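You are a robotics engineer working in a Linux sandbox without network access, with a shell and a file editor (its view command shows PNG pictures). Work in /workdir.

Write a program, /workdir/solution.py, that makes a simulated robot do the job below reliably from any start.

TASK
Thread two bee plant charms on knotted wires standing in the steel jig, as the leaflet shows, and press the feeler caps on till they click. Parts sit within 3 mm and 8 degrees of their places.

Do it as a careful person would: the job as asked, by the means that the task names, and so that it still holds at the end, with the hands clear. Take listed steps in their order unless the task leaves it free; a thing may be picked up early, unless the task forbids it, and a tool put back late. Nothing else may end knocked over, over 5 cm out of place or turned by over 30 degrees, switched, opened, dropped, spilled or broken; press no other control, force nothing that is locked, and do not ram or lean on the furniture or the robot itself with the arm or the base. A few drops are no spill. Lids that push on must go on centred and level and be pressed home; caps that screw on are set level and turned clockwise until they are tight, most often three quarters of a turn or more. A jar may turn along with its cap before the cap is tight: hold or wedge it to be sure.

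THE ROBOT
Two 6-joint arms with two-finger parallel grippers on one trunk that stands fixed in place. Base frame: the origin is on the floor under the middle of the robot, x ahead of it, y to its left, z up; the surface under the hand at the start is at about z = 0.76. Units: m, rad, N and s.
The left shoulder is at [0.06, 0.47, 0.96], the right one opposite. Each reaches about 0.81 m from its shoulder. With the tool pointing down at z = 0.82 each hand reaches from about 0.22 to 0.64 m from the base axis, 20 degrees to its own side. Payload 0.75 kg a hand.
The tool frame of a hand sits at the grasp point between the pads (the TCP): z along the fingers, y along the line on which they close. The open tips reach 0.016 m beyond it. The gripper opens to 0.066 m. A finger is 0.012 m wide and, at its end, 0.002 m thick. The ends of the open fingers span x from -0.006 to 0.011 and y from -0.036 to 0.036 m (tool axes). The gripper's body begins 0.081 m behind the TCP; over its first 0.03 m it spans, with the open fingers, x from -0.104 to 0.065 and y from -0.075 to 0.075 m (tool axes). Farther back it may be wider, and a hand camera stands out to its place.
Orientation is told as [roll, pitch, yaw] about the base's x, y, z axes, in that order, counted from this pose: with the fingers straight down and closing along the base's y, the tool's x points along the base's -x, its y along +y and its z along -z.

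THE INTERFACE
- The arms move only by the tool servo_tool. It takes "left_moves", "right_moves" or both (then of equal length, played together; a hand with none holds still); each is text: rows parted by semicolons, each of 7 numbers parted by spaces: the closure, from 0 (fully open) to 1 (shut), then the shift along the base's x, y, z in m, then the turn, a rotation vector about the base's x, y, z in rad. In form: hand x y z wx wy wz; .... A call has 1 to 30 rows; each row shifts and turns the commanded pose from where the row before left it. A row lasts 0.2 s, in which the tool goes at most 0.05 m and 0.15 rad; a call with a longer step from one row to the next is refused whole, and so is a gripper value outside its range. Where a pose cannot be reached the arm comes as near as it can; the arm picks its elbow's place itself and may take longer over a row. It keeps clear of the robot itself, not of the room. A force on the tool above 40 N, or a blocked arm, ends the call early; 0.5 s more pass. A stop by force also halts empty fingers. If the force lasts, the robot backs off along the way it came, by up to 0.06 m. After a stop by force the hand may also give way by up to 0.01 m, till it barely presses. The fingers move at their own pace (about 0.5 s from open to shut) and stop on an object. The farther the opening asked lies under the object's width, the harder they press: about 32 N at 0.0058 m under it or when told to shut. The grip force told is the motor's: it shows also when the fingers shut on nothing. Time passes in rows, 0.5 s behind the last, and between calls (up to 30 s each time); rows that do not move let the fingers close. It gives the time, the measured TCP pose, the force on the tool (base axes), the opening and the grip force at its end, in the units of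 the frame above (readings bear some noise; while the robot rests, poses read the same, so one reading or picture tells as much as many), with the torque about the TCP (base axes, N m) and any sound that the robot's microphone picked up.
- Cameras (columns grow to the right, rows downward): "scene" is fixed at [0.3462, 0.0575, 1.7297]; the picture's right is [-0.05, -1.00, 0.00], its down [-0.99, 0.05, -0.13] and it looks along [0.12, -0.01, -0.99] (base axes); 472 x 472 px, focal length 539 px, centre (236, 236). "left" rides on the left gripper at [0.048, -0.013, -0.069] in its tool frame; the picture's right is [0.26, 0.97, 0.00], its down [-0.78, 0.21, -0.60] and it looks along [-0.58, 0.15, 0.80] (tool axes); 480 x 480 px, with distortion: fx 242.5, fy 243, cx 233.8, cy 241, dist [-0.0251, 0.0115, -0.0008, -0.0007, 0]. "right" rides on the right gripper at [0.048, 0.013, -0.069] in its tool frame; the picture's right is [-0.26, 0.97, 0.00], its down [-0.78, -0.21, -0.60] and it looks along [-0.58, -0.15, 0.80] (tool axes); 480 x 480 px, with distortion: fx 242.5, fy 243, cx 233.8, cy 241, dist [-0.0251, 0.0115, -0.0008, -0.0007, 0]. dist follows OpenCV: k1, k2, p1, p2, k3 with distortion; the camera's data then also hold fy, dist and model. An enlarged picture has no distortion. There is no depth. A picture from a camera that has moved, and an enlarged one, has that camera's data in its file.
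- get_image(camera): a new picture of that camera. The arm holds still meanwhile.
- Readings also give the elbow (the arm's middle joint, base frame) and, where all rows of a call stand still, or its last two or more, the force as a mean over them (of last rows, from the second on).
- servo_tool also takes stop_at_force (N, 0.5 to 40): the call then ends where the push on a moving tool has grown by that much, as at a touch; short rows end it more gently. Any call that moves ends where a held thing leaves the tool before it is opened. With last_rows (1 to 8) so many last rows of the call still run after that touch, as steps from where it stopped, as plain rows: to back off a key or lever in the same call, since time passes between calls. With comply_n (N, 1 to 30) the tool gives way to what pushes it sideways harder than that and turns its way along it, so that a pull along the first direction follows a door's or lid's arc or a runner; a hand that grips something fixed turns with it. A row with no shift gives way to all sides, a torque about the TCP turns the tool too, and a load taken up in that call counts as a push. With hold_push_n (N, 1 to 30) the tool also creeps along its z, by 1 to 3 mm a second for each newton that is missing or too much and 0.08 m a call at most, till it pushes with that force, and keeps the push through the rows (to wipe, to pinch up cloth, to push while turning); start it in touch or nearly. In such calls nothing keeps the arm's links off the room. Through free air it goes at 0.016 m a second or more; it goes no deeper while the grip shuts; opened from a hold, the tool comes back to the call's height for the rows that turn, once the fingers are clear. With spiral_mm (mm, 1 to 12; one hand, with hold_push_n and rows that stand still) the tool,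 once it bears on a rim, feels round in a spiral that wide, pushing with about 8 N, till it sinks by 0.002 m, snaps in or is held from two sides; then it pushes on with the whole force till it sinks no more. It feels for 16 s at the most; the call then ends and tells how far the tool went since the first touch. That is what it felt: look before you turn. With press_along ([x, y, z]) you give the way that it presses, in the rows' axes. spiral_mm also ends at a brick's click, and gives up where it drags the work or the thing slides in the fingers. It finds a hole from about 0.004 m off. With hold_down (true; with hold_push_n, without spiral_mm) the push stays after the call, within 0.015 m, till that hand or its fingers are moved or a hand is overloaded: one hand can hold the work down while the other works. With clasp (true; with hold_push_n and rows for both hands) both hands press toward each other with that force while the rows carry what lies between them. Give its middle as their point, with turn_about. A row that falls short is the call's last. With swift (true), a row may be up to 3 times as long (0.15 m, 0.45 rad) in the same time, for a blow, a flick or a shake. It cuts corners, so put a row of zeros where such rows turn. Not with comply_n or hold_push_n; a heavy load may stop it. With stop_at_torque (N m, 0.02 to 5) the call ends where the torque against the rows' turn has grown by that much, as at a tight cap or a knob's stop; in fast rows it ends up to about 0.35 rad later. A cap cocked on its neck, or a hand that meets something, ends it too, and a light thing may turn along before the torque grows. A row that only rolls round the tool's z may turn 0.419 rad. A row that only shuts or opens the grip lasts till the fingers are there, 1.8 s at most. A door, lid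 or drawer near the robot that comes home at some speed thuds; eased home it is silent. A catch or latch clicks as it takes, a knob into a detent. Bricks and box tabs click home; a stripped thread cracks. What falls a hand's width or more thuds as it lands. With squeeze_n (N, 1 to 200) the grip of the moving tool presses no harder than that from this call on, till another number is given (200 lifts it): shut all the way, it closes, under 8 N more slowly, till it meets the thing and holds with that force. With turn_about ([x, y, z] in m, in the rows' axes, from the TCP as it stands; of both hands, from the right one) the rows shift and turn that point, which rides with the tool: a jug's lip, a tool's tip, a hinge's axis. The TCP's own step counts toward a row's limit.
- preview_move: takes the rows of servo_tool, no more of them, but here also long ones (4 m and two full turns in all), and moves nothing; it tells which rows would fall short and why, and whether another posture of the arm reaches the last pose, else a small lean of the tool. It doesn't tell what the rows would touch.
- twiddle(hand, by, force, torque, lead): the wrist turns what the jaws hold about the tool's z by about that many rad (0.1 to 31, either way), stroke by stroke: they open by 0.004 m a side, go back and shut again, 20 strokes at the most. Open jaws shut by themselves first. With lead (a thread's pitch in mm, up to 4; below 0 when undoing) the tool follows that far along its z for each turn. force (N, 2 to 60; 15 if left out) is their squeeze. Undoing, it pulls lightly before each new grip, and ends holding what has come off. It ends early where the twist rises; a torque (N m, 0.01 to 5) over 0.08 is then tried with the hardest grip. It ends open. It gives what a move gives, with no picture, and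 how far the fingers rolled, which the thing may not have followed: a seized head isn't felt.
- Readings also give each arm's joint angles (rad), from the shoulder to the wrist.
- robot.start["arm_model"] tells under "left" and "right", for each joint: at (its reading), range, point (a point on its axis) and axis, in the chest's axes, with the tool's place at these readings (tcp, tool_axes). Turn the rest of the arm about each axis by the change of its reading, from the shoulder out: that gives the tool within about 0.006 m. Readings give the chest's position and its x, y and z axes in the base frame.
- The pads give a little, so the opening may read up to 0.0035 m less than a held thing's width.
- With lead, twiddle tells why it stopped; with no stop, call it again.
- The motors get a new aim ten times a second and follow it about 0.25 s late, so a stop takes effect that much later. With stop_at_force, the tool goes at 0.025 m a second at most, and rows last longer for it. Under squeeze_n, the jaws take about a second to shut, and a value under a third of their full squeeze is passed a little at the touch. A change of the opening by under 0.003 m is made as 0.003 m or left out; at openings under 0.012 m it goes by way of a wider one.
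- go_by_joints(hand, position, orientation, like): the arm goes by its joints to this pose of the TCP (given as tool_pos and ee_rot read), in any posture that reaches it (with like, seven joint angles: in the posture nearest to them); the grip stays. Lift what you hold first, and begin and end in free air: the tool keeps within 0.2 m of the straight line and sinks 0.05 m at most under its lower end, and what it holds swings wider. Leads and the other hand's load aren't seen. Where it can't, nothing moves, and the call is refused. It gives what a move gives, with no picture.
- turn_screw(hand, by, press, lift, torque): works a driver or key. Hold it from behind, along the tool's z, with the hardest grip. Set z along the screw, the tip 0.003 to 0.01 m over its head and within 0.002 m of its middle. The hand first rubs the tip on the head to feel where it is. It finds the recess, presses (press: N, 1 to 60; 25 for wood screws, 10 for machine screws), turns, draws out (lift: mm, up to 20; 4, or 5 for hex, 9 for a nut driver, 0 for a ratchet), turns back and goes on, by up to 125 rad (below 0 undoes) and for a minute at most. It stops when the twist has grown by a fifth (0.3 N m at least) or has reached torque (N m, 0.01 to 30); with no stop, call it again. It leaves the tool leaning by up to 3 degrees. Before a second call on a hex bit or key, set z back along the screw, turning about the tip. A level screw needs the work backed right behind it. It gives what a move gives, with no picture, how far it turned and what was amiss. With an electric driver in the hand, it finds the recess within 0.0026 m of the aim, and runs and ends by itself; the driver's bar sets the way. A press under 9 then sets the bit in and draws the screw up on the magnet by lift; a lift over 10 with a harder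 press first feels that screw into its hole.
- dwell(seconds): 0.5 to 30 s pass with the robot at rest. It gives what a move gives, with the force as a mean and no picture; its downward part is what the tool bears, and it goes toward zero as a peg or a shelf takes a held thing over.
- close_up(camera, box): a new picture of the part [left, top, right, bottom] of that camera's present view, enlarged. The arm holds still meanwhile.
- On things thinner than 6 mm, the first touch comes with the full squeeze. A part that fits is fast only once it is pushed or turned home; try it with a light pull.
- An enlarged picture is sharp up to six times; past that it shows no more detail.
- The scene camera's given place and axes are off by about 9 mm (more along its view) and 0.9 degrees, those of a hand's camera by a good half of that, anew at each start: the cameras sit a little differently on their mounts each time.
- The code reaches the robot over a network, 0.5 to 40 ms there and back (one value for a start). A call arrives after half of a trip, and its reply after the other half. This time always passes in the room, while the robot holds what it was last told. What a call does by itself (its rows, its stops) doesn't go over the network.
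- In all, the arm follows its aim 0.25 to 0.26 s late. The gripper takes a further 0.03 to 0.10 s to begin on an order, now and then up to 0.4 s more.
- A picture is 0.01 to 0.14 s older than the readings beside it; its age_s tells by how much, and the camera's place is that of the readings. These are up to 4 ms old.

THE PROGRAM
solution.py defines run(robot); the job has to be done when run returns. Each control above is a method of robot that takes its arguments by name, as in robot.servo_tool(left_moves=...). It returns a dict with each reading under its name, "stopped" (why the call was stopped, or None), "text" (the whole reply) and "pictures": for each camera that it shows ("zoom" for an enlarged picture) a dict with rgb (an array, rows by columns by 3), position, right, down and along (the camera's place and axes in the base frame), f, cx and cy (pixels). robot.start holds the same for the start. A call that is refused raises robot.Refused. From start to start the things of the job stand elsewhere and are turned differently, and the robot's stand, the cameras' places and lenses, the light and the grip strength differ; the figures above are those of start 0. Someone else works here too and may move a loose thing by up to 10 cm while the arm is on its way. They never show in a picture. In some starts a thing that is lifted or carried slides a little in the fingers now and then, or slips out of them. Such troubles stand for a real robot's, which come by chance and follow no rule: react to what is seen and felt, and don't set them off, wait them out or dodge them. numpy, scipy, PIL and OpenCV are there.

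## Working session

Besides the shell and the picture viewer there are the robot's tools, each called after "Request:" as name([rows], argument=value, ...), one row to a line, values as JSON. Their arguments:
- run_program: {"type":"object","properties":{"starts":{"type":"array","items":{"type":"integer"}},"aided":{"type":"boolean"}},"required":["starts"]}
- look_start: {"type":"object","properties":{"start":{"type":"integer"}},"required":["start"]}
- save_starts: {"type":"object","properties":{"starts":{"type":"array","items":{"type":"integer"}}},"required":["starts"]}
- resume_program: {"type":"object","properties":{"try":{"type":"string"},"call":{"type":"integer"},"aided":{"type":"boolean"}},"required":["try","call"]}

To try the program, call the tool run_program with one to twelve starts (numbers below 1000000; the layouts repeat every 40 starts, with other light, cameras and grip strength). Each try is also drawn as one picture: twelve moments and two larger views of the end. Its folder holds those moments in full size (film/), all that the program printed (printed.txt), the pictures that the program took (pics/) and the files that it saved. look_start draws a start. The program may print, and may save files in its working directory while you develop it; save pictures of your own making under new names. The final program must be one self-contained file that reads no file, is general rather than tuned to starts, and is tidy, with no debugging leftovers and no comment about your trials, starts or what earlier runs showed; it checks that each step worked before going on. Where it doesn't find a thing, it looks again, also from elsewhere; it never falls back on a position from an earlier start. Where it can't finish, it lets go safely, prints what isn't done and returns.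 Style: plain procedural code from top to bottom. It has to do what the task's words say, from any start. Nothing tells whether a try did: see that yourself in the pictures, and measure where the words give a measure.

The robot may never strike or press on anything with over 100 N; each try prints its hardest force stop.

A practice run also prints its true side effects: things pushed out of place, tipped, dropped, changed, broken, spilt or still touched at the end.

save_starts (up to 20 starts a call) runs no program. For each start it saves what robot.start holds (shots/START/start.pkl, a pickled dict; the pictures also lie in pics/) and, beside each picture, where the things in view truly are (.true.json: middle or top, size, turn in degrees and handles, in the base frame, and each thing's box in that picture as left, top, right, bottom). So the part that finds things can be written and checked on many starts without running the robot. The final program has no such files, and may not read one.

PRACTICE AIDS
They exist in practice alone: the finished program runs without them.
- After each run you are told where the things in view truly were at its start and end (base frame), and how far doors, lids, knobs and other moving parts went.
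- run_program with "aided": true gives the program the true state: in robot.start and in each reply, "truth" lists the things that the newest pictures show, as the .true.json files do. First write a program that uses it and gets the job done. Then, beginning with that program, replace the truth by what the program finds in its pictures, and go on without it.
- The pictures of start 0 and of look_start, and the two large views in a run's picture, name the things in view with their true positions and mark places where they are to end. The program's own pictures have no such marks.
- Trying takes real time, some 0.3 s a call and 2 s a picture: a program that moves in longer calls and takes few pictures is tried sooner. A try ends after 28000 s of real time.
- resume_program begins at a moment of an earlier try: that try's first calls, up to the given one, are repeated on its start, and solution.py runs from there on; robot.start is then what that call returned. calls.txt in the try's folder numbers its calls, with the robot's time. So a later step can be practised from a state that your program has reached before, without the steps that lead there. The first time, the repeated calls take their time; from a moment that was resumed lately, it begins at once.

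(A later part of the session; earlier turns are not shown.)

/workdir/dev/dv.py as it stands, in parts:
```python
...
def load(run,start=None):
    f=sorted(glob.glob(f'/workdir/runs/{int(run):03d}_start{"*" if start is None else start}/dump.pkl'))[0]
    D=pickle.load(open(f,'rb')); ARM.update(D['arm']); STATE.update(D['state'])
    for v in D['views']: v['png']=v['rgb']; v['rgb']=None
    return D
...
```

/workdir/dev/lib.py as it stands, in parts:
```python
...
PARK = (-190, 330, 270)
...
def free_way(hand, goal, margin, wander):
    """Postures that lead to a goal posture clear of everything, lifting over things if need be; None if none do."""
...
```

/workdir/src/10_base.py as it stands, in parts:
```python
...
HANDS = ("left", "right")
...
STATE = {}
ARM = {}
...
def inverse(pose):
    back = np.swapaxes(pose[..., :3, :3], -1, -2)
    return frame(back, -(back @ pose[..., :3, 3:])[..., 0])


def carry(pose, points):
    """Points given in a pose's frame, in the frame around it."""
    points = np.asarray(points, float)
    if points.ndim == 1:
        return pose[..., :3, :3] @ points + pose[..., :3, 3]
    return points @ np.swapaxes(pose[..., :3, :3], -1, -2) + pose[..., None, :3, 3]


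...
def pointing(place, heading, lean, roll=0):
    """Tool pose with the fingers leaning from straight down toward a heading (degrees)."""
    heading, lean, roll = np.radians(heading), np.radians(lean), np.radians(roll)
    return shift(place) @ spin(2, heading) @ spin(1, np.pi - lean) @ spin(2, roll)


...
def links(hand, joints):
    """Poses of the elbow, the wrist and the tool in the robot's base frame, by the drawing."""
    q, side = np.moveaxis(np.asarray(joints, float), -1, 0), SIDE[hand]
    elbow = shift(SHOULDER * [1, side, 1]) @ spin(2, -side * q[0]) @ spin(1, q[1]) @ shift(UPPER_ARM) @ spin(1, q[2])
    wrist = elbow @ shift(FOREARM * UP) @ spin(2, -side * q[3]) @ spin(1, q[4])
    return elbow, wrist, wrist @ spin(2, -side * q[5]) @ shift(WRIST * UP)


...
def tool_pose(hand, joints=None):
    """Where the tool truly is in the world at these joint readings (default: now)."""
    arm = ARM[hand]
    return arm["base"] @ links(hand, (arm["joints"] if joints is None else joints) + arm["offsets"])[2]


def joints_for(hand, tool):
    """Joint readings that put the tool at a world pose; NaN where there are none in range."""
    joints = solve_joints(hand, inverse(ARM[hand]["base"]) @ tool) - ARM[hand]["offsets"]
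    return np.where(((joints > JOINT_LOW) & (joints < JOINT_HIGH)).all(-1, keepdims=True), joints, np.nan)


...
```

View /workdir/dev/m.png

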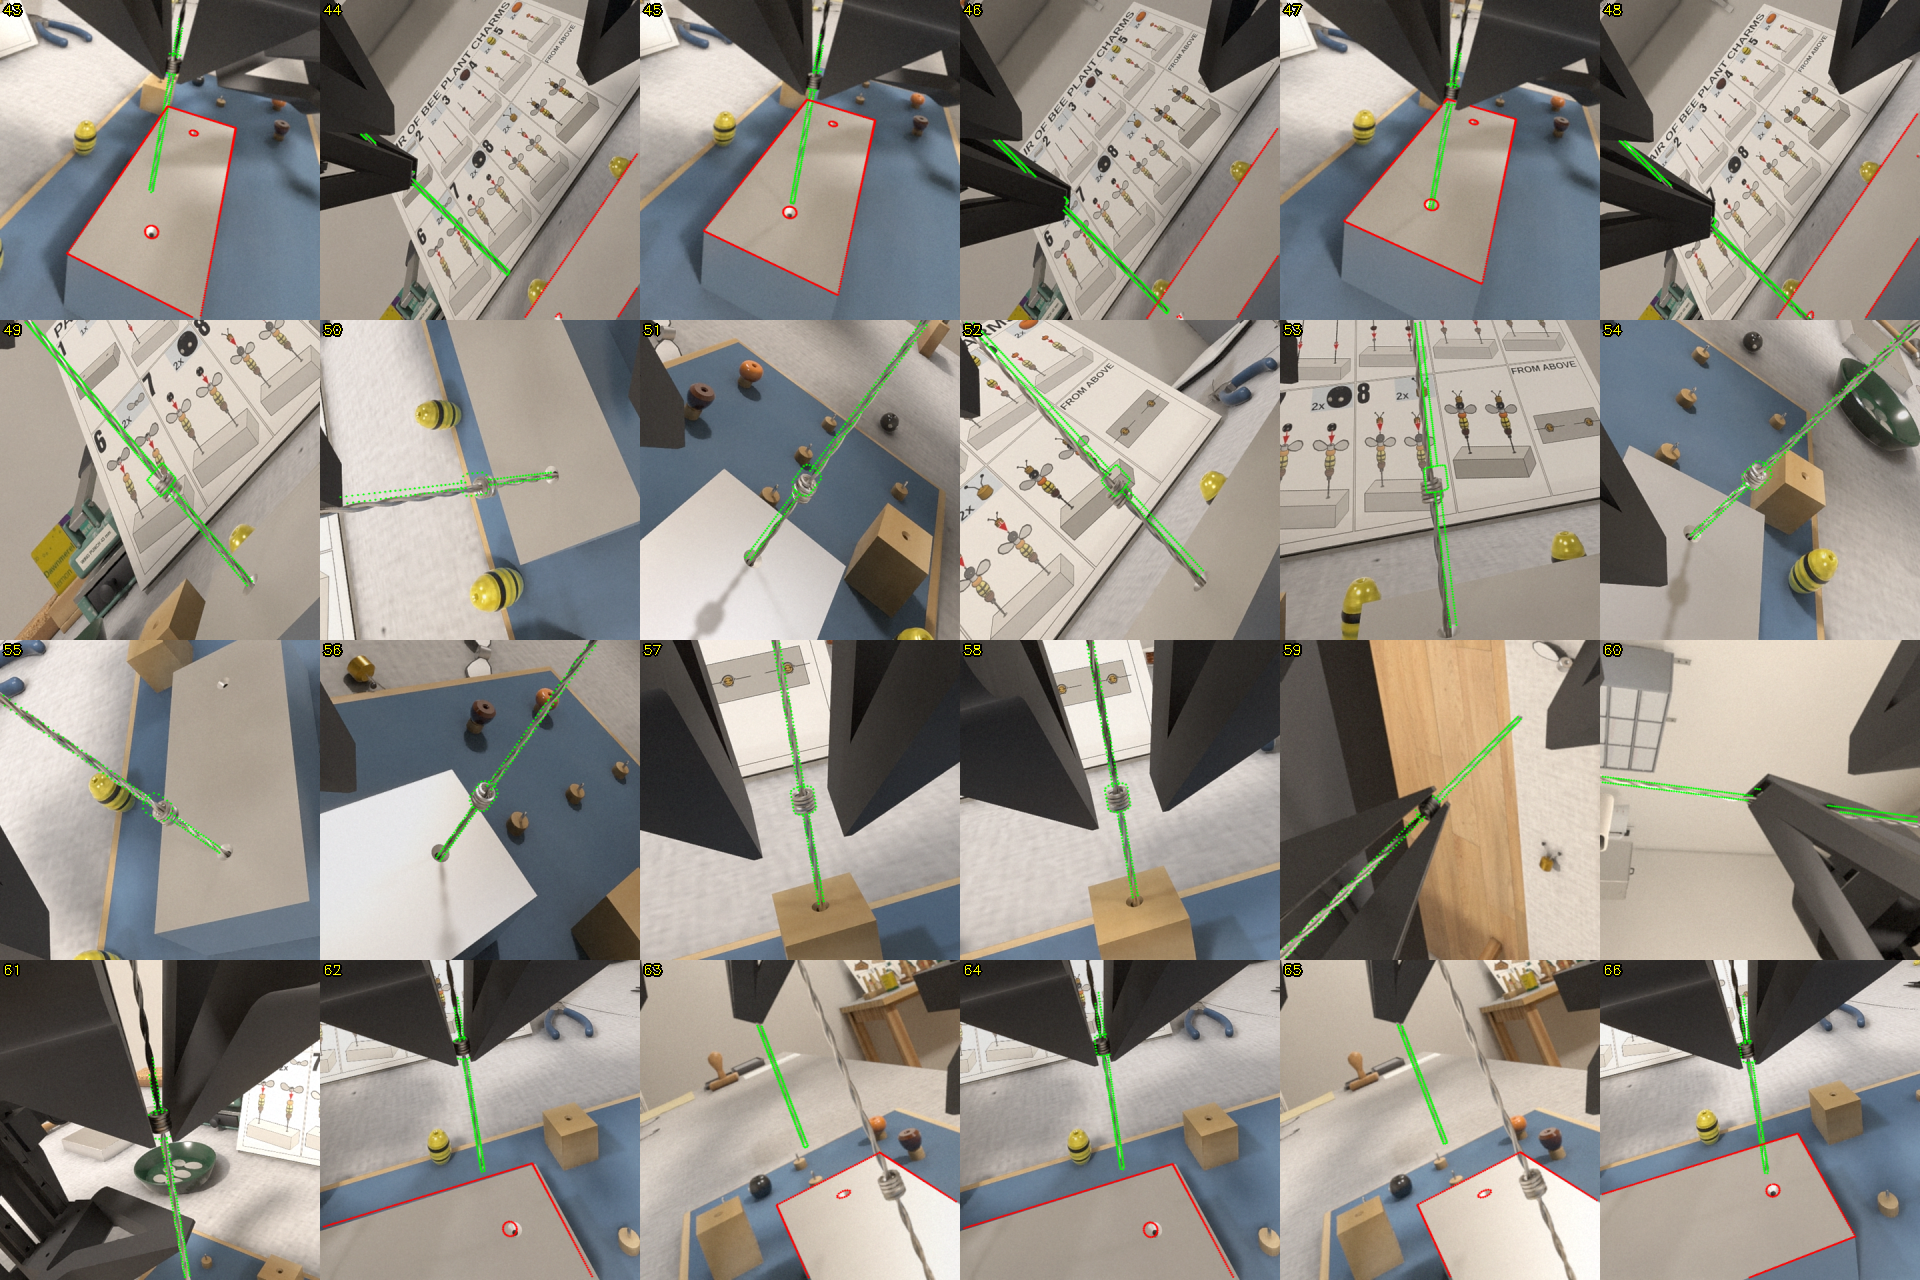

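```bash
cd /workdir/dev; cat > t1.py <<'E'
from dv import *
D=load(26,10); v=D['views'][56]
j=v['arms']['right'][0]
T=tool_pose('right',j)
w=np.array([[10,35,z] for z in range(70,140,10)],float)
print(v['camera']); print(carry(inverse(T),w))
E
python t1.py; cd ..; grep -v glide runs/026_start10/log.txt | cut -c1-200 | awk '{v=substr($2,2)+0; if (v>=148 && v<=160) print}' | head -60; grep -v glide runs/026_start3/log.txt | cut -c1-200 | awk '{v=substr($2,2)+0; if (v>=119 && v<=127) print}' | head -40
```

```text
right
[[  5.74  10.48  43.01]
 [  3.79   5.3   34.68]
 [  1.85   0.13  26.35]
 [ -0.1   -5.04  18.01]
 [ -2.05 -10.22   9.68]
 [ -3.99 -15.39   1.35]
 [ -5.94 -20.57  -6.99]]
1327.0 v148   aligned [ 0.49 -1.08 -1.44] 0.41 15
1335.1 v149   aligned [ 3.78  1.57 -0.42] 0.43 12
1335.1 v150   refit tail [-69.18  52.13 206.73] yaw 164.5 tilt 84.3 [ 15.12  -6.44 -11.14  -0.58  -0.73  -1.1 ] [0.5  0.58 0.55] 46
1335.1 v150   refit tail [-70.28  52.73 206.99] yaw 90.3 tilt 138.3 [-12.95  11.92   1.61  -1.37  -0.67  -1.48] [0.62 0.55 0.56] 48
1335.1 v150   studied [-70.28  52.73 206.99] yaw 90.3 tilt 138.3 [ 9.08 36.44 -9.93  0.3   1.82  0.38] [0.62 0.55 0.56] 48 [17. 22.  0.  8.  2.]
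1335.1 v150 direct 0.05555555555555553
1335.1 v150 thread tail left 0 96 tool z [-0.01 -0.92 -0.4 ] x [ 0.25  0.38 -0.89]
1365.7 v152   aligned [ 0.25  0.21 -1.33] 0.94 44
1365.7 v152   refit tail [ 13.54  39.1  163.2 ] yaw 93.7 tilt 35.9 [-34.94  -4.23  -0.83  -1.9    0.93   0.29] [0.78 0.81] 54
1365.7 v152   kept [0.42 0.46] 13 [0.24 0.03]
1365.7 v152   SLID
1365.7 v152   wire [  7.1   41.72 135.12] yaw -0.1 tilt 3.7 [0.65 0.5 ] 23
1370.5 v154   aligned [-0.02  1.05 -2.58] 0.61 31
1370.5 v154   refit tail [  8.04  41.82 141.2 ] yaw 95.7 tilt 1.1 [-1.23 -1.38  0.02 -0.09  0.01 -0.02] [0.82 0.83] 56
1370.5 v154   kept [0.79 0.86] 55 [0.56 0.29]
1370.5 v154   wire [  5.9   41.68 134.46] yaw -0.1 tilt 7.2 [0.8  0.32] 24
1376.0 v156   aligned [-0.05  0.24 -1.3 ] 0.65 34
1376.0 v156   refit tail [  7.79  41.51 133.28] yaw 95.3 tilt 1.8 [-0.76 -2.32  0.   -0.07  0.28  0.07] [0.81 0.47] 43
1376.0 v156   kept [0.78 0.35] 38 [ 0.11 -0.13]
1376.0 v156   wire [  6.56  38.88 134.73] yaw -0.1 tilt 5.9 [0.79 0.33] 23
1376.0 v156   in [ 0.73 -0.33 -6.22] [1.0, -0.9, -0.1]
1392.1 v156   home [ 9.18 30.55 84.97] yaw 95.5 tilt 0.0 [2.2, 0.4, -0.8]
1393.2 v156   withdraw [ 0.04 -0.01  1.  ] [7.95 8.01 8.41 8.76 9.44 9.4  9.21 8.85 8.77]
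1407.8 v158 inspect tail [ 8.08 33.86 75.74] yaw 1.2 tilt 163.3 0.49 [0.63 0.31] 30 [ 7.  6. 10.  1.  7.]
1422.1 v160 inspect tail [-0.69 31.72 72.64] yaw 2.6 tilt 173.5 0.42 [0.44 0.38] 16 [5. 7. 0. 2. 2.]
1014.0 v119   refit body [-70.37  52.04 202.5 ] yaw 133.0 tilt 107.3 [-0.95  0.22 -0.42 -0.22 -0.3   0.2 ] [0.8  0.83 0.87] 197
1014.0 v119   studied [-70.37  52.04 202.5 ] yaw 133.0 tilt 107.3 [ 0.03  1.06 -0.12  0.42  0.04 -0.01] [0.8  0.83 0.87] 197 [57. 33. 34. 21. 19. 33.  0.]
1014.0 v119 direct 0.20336806062936658
1014.0 v119 thread body left 0 96 tool z [ 0.1  -0.96 -0.26] x [-0.02  0.26 -0.96]
1033.4 v121   aligned [-0.07  0.31 -0.27] 0.87 63
1033.4 v121   refit body [ 11.23  32.45 165.86] yaw 95.6 tilt 0.7 [-0.1  -0.38 -0.   -0.2   0.35 -0.09] [0.85 0.86] 105
1033.4 v121   kept [0.86 0.85] 106 [ 0.26 -0.48]
1033.4 v121   wire [  8.81  28.26 135.11] yaw 0.0 tilt 3.5 [0.77 0.  ] 32
1039.0 v123   aligned [-0.05  0.23 -0.84] 0.84 54
1039.0 v123   refit body [  9.52  28.16 153.5 ] yaw 95.8 tilt 0.5 [-0.08 -0.41  0.   -0.12  0.16 -0.03] [0.86 0.84] 95
1039.0 v123   kept [0.87 0.82] 95 [ 0.24 -0.1 ]
1039.0 v123   wire [  9.48  27.17 135.03] yaw 0.0 tilt 4.0 [0.77 0.  ] 47
1045.6 v125   aligned [-0.23  0.41 -1.3 ] 0.68 27
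1045.6 v125   refit body [ 10.18  27.93 140.86] yaw 96.0 tilt 0.4 [-0.21  0.1   0.   -0.09  0.08  0.02] [0.78 0.86] 80
1045.6 v125   kept [0.79 0.85] 79 [0.35 0.33]
1045.6 v125   wire [ 10.8   24.92 134.84] yaw -0.0 tilt 5.3 [0.76 0.  ] 45
1045.6 v125   in [-0.55  2.9  -5.01] [-2.4, 1.3, 1.6]
1062.6 v127   aligned [-0.06  0.26 -0.6 ] 0.79 49
1062.6 v127   refit body [ 10.02  25.08 152.65] yaw 96.0 tilt 1.4 [-0.12 -0.54  0.   -0.18  0.18 -0.02] [0.85 0.85] 93
1062.6 v127   kept [0.85 0.85] 94 [ 0.31 -0.2 ]
1062.6 v127   wire [ 11.45  21.   134.39] yaw 0.0 tilt 7.3 [0.75 0.  ] 51
```

```bash
cd /workdir/dev; python dv.py 26 3 "range(119,131)" 0.85 320; cp m.png m1.png; python dv.py 26 10 "range(148,160)" 0.85 320; python -c "
import cv2,numpy as np
cv2.imwrite('m.png',np.vstack([cv2.imread('m1.png'),cv2.imread('m.png')]))"
```

```text
(no output)
```

View /workdir/dev/m.png

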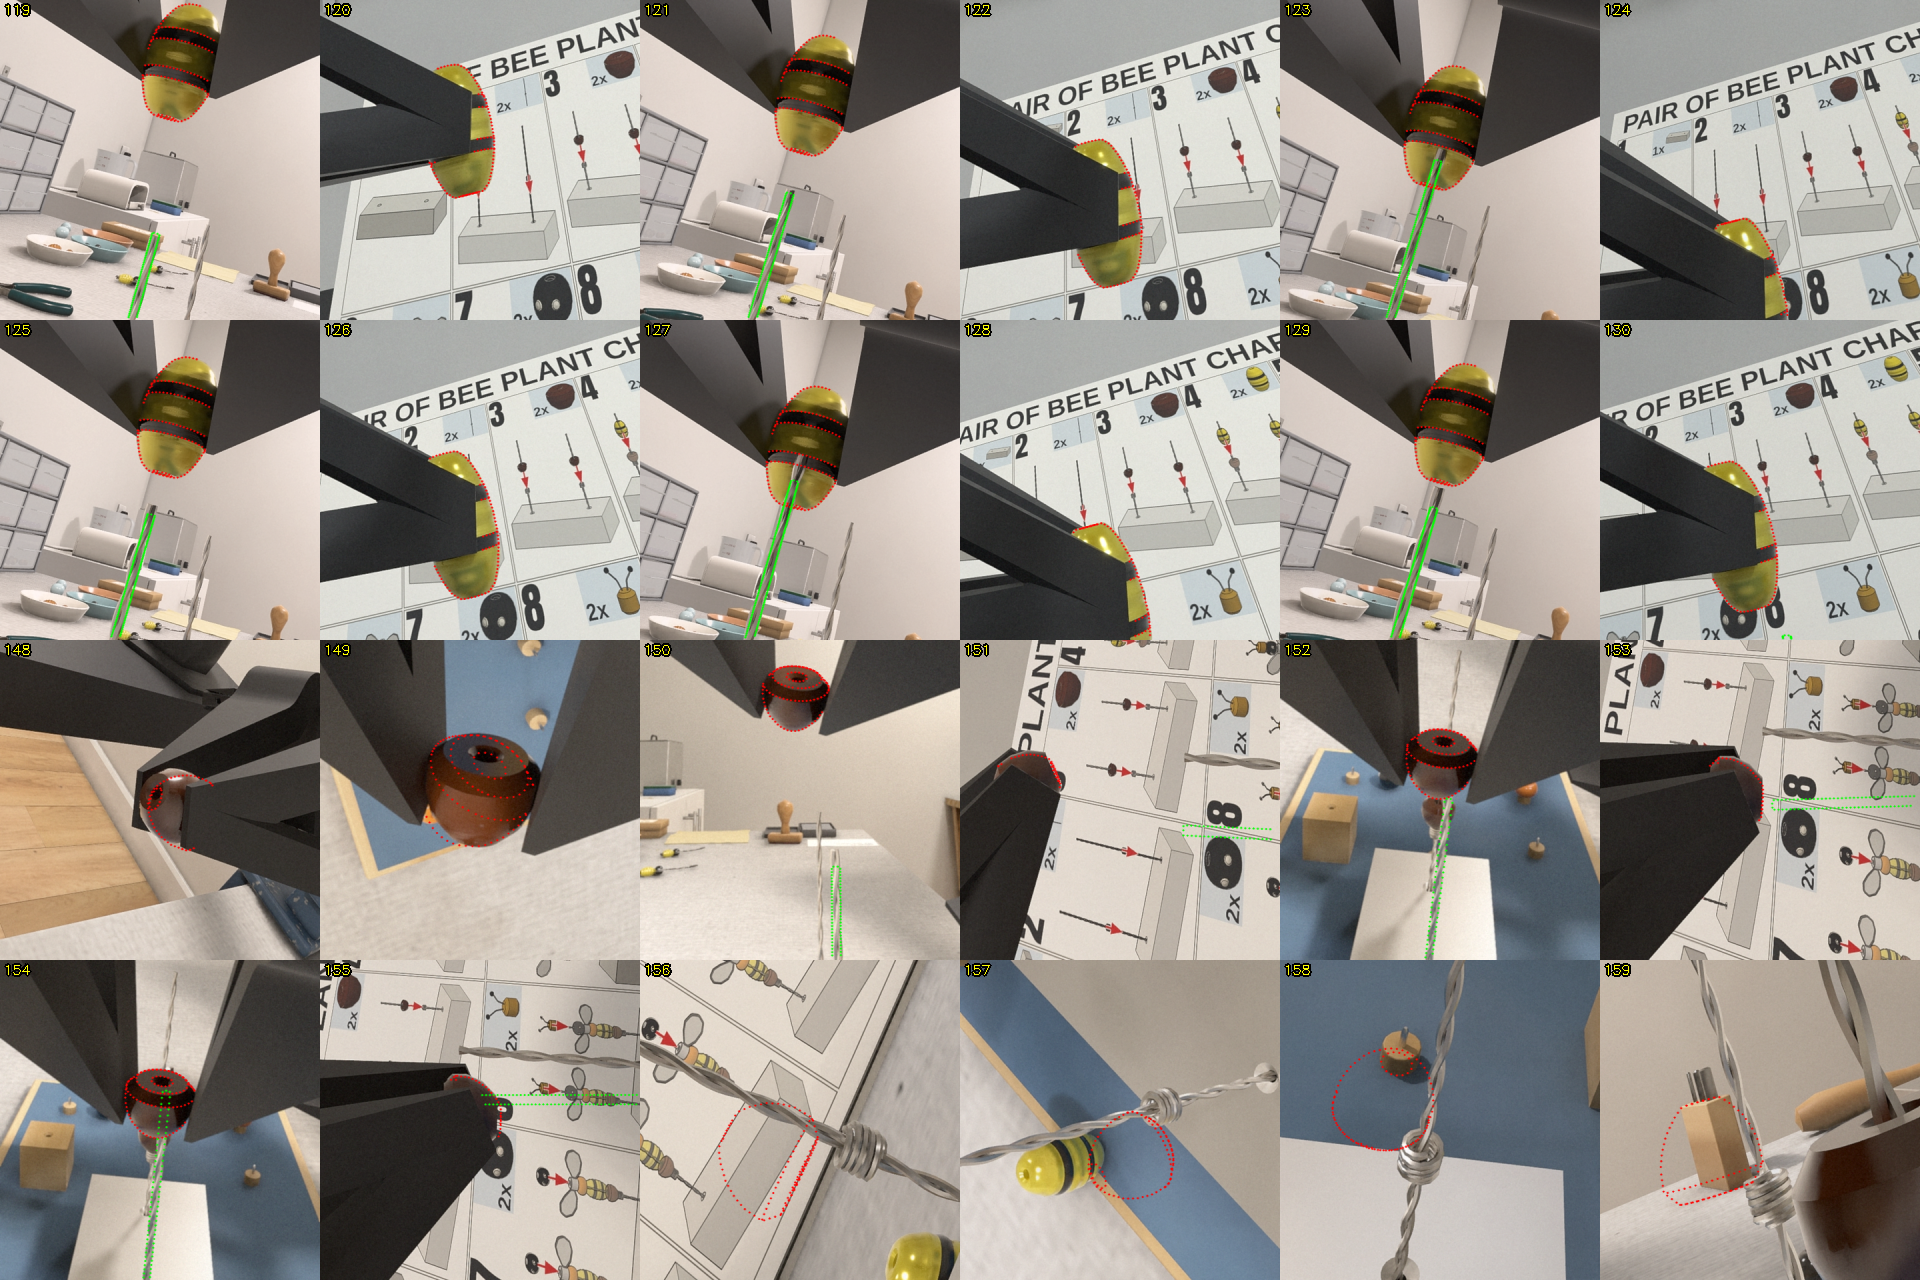

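```bash
cd /workdir; for s in 3 10; do grep -n -B2 -A3 "no way\|goal blocked\|fell short" runs/026_start$s/log.txt | grep -v glide | cut -c1-200 | head -50; echo; done; grep -v glide runs/026_start10/log.txt | cut -c1-200 | awk '{v=substr($2,2)+0; if (v>=79 && v<=148) print}' | grep -v "refit\|aligned\|kept\|withdraw" | head -70
```

```text
70- 387.4 v47 direct 0.05555555555555553
71- 387.4 v47 thread wire left 0 -72 tool z [ 0.19 -0.57 -0.8 ] x [-0.23  0.76 -0.6 ]
72: 387.4 v47 no way for right [13.5 13.5]
73- 404.1 v48   aligned [0.05 0.09 0.17] 0.67 82
74- 409.9 v49   aligned [0.28 0.5  0.4 ] 0.41 21
75- 409.9 v50   refit wire [-61.44  60.97 269.06] yaw -105.0 tilt 7.5 [ 0.21 -0.35  0.01 -0.47  0.16  0.24] [0.82 0.86 0.8 ] 171

117- 475.6 v57 STOPPED right stopped in row 5 (right hand): the held thing left the tool; the commanded pose is now the measured one
118- 475.6 v57 KEYS {'stopped in row 5 (right hand)': 'the held thing left the tool; the commanded pose is now the measured one'}
119: 475.6 v57 fell short right [ 0.69  0.81  1.02  0.3   0.99 -1.83] [ 0.77  0.65  1.42 -0.52  0.76  0.45] clock: 475.6
120-left_tool_pos: [0.2981, 0.2744, 1.0339]
121-left_ee_rot: [-0.072, -0.007, -0.009]
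122-left_force: [0.9, -0.9, 0.6]
--
438-1039.1 v120 direct 0.0622804516782682
439-1039.1 v120 thread tail left 0 -60 tool z [ 0.15 -0.5  -0.85] x [-0.27  0.81 -0.52]
440:1050.7 v120 no way for right [13.5  12.99]
441-1063.7 v122   aligned [ 0.08  0.02 -0.6 ] 0.84 37
442-1063.7 v122   refit tail [ 13.08  36.91 158.73] yaw -60.7 tilt 2.8 [ 1.91 -2.15  0.01 -0.38  0.46  0.31] [0.83 0.89] 58
443-1063.7 v122   kept [0.82 0.87] 56 [ 0.65 -0.24]

 666.9 v79   at grip [-0.67  0.61 -0.02] [1.1, -1.6, 1.0]
 668.2 v79   shut 11.2 13.5
 691.7 v82   studied [-68.22  55.59 203.56] yaw -87.9 tilt 104.2 [-0.19 -0.33 -0.34 -0.65  0.11  1.25] [0.91 0.42 0.86] 82 [36. 18. 10. 11.  7.]
 691.7 v82 direct 0.05555555555555553
 691.7 v82 thread tail left 0 -84 tool z [ 0.04 -0.61 -0.79] x [-0.07  0.79 -0.61]
 726.0 v84   SLID
 726.0 v84   wire [ 14.8   39.49 135.27] yaw -0.1 tilt 3.3 [0.46 0.24] 3
 726.0 v86   wire [  4.72  37.22 135.17] yaw -0.1 tilt 2.9 [0.6  0.23] 9
 756.9 v89   studied [-69.29  55.69 200.79] yaw -111.9 tilt 109.9 [ 0.9  -0.34 -0.71 -0.2  -0.03  0.3 ] [0.86 0.8  0.86] 104 [46. 26. 10. 13.  8.]
 756.9 v89 direct 0.05555555555555553
 756.9 v89 thread tail left 0 -84 tool z [ 0.05 -0.63 -0.78] x [-0.07  0.78 -0.63]
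 780.5 v91   wire [ 13.16  39.55 135.15] yaw -0.1 tilt 2.8 [0.44 0.36] 8
 780.5 v93   wire [  4.49  36.96 135.21] yaw -0.1 tilt 2.9 [0.6  0.37] 14
 794.5 v93 lay down [-50.   62.   15.1] yaw 0.0 tilt 0.0 1.2
 804.3 v93   laid [-49.58  61.6   16.91] yaw 0.3 tilt 1.0 [-2.6, 5.2, 4.7]
 826.2 v95 inspect tail [-50.22  62.04  15.56] yaw -10.3 tilt 0.5 0.77 [0.71 0.81] 88 [33.  0. 21. 20. 14.]
 826.2 v95 options [(0.4, 'left', array([-50.,  62.]), 0), (0.4, 'right', array([-50.,  62.]), 1), (0.1, 'right', array([ -50., -105.]), 0), (0.1, 'right', array([ -50., -105.]), 1)]
 826.2 v95 grasp tail right [ -50.05 -104.76   19.88] yaw 78.5 tilt 1.1 width 12 open 21 cost 0.0 tool z [ 0.13  0.61 -0.78] x [-0.15 -0.77 -0.62]
 849.1 v97   at grip [-0.63 -0.39  0.09] [-0.5, -1.1, 1.3]
 850.6 v97   shut 11.0 13.3
 872.0 v100   studied [-70.9   51.17 199.13] yaw 25.8 tilt 108.9 [-0.22  2.56  0.06 -0.39  0.23 -0.43] [0.81 0.83 0.79] 101 [44. 22. 10. 13. 12.]
 872.0 v100 direct 0.05555555555555553
 872.0 v100 thread tail right 1 0 tool z [ 0.63 -0.03 -0.77] x [-0.77 -0.01 -0.63]
 891.5 v102   wire [  1.23 -42.41 135.07] yaw -0.6 tilt 2.0 [0.86 0.47] 24
 896.2 v104   wire [  1.17 -42.35 135.24] yaw -0.6 tilt 2.0 [0.86 0.44] 28
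 903.4 v106   wire [  1.35 -42.71 135.24] yaw -0.7 tilt 1.7 [0.86 0.36] 25
 903.4 v106   in [-0.15  0.68 -4.13] [-0.4, -0.2, 1.5]
 915.1 v106   home [  5.34 -41.05  86.65] yaw -1.1 tilt 0.2 [-0.1, 1.2, 1.3]
 936.6 v108 inspect tail [  4.69 -41.27  72.81] yaw -0.9 tilt 0.8 0.75 [0.79 0.69] 67 [33.  0. 14.  9. 11.]
 936.6 v108 ===== tail 1 115
 936.6 v108 options [(0.4, 'left', array([-50.,  62.]), 0)]
 936.6 v108 grasp tail left [-50.22  62.04  15.56] yaw -10.3 tilt 0.5 width 12 open 21 cost 0.3 tool z [ 0.46 -0.19 -0.87] x [-0.8   0.33 -0.49]
 955.1 v110   at grip [-0.36 -0.67  0.31] [-0.8, 0.3, 3.7]
 956.6 v110   shut 10.7 13.7
 978.3 v113   studied [-69.05  51.83 205.79] yaw -148.5 tilt 102.7 [ 1.05  1.02  0.86 -0.07 -0.09  0.11] [0.32 0.64 0.84] 55 [23.  9.  9.  5.  9.]
 978.3 v113 direct 0.06040460629928251
 978.3 v113 thread tail left 0 -72 tool z [ 0.08 -0.52 -0.85] x [-0.07  0.85 -0.53]
1007.3 v115   wire [ 10.91  38.58 135.17] yaw -0.1 tilt 1.7 [0.3  0.19] -5
1007.3 v117   wire [ 12.37  33.07 135.26] yaw -0.0 tilt 1.8 [0.31 0.56] 15
1039.1 v120   studied [-69.36  52.98 199.84] yaw -88.6 tilt 108.3 [-2.26 -0.12  1.37 -0.17  0.19  0.28] [0.71 0.77 0.87] 89 [37. 19. 10. 12. 11.]
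1039.1 v120 direct 0.0622804516782682
1039.1 v120 thread tail left 0 -60 tool z [ 0.15 -0.5  -0.85] x [-0.27  0.81 -0.52]
1050.7 v120 no way for right [13.5  12.99]
1063.7 v122   wire [ 12.25  36.08 135.24] yaw -0.1 tilt 1.4 [0.3  0.17] -5
1063.7 v124   wire [ 12.17  33.09 135.25] yaw -0.0 tilt 1.8 [0.29 0.48] 8
1079.1 v124 lay down [-50.   62.   15.1] yaw 0.0 tilt 0.0 0.1
1085.7 v124   laid [-52.58  64.1   14.97] yaw 0.1 tilt 0.9 [-1.2, 2.0, 2.3]
1103.4 v126 inspect tail [-52.59  63.41  15.6 ] yaw 11.6 tilt 0.6 0.75 [0.71 0.78] 91 [36.  0. 18. 21. 16.]
1103.4 v126 options [(0.4, 'left', array([-53.,  63.]), 0)]
1103.4 v126 grasp tail left [-52.59  63.41  15.6 ] yaw 11.6 tilt 0.6 width 12 open 21 cost 0.3 tool z [-0.15 -0.47 -0.87] x [ 0.28  0.82 -0.49]
1115.5 v128   at grip [ 0.23 -2.65 -0.88] [-4.4, 3.1, 1.1]
1129.5 v129   at grip [ 0.77 -0.   -0.11] [-2.5, 2.5, 2.2]
1130.8 v129   shut 11.0 13.3
1152.0 v132   studied [-72.5   54.3  200.59] yaw 175.6 tilt 99.4 [-2.56 -0.17  1.57 -0.81  0.17 -0.33] [0.8  0.79 0.85] 96 [41. 20. 12. 13. 10.]
1152.0 v132 direct 0.06719663281470109
1152.0 v132 thread tail left 0 48 tool z [ 0.1  -0.5  -0.86] x [-0.28  0.81 -0.51]
1175.2 v134   wire [  9.07  41.75 135.11] yaw -0.1 tilt 3.4 [0.25 0.36] 1
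1175.2 v136   wire [ 13.98  33.84 135.22] yaw -0.0 tilt 2.2 [0.29 0.65] 16
1206.4 v139   studied [-70.83  54.14 205.13] yaw 148.2 tilt 111.8 [ 2.12  1.35 -1.31 -0.48 -0.2   0.98] [0.71 0.48 0.85] 75 [28. 18. 11. 10.  7.]
1206.4 v139 direct 0.05999885290051618
1206.4 v139 thread tail left 0 48 tool z [ 0.15 -0.51 -0.85] x [-0.25  0.81 -0.53]
1236.8 v141   wire [  8.66  42.77 134.99] yaw -0.1 tilt 4.0 [0.25 0.08] -10
1236.8 v143   SLID
1236.8 v143   wire [ 12.57  33.11 135.12] yaw -0.0 tilt 1.6 [0.29 0.56] 14
1251.0 v143 lay down [-128.  110.    5.] yaw 0.0 tilt 0.0 0.3
1262.9 v143   laid [-127.98  109.13    5.71] yaw -0.1 tilt 0.2 [-2.4, 3.6, 5.3]
1285.5 v145 inspect tail [-128.8   108.17    5.22] yaw 91.8 tilt 0.7 0.79 [0.77 0.8 ] 101 [40.  0. 22. 23. 17.]
1285.5 v145 options [(0.4, 'left', array([-129.,  108.]), 0)]
1285.5 v145 grasp tail left [-128.8   108.17    5.22] yaw 91.8 tilt 0.7 width 12 open 21 cost 0.3 tool z [-0.09 -0.48 -0.87] x [ 0.15  0.86 -0.49]
1301.8 v147   at grip [-0.07 -0.91 -0.55] [-1.6, 2.8, 2.4]
```

```bash
cd /workdir/dev; python dv.py 26 10 "list(range(100,108))+list(range(113,117))" 0.85 320; cat > t1.py <<'E'
from dv import *
D=load(26,3); v=D['views'][46]
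for h in HANDS: ARM[h].update(joints=v['arms'][h][0],opening=v['arms'][h][1],held=None,sweep=[])
STATE['things']=[dict(kind='wire',pose=[m for m in v['marks']][-1][1])]
for h in HANDS: print(h,ARM[h]['joints'],tool_pose(h)[:3,3],tool_pose(h)[:3,2], carry(ARM[h]['base'],links(h,ARM[h]['joints'])[1][:3,3]))
print(STATE['things'][0]['pose'][:3,3])
goal=joints_for('right', pointing(np.multiply(PARK, [1, -1, 1]), 0, 0)); print(goal)
for k in range(4):
    t=time.time(); print(free_way('right',goal,12,False), time.time()-t)
E
python t1.py
```

```text
left [ 0.68  0.63  1.1   0.75  1.18 -1.44] [-68.84  59.22 213.11] [-0.17 -0.65 -0.74] [-32.12 189.   354.95]
right [ 1.23  0.52  1.71 -1.68  0.85  2.52] [-103.21   43.61  182.05] [ 0.9   0.27 -0.34] [-283.96   -8.87  248.01]
[-67.68  60.7  270.77]
[ 0.37 -0.33  2.01 -0.02  1.44  0.44]
[array([ 1.13, -0.26,  2.12, -0.29,  1.49,  0.54]), array([ 0.37, -0.68,  2.01, -0.02,  1.44,  0.44]), array([ 0.37, -0.33,  2.01, -0.02,  1.44,  0.44])] 0.1459794044494629
None 0.4547262191772461
[array([ 0.89, -0.02,  2.53, -1.01,  0.88,  1.91]), array([ 0.37, -0.55,  2.01, -0.02,  1.44,  0.44]), array([ 0.37, -0.33,  2.01, -0.02,  1.44,  0.44])] 0.12291455268859863
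[array([ 1.38, -0.46,  2.49, -1.57,  0.93,  1.75]), array([ 0.37, -0.68,  2.01, -0.02,  1.44,  0.44]), array([ 0.37, -0.33,  2.01, -0.02,  1.44,  0.44])] 0.08983039855957031
```

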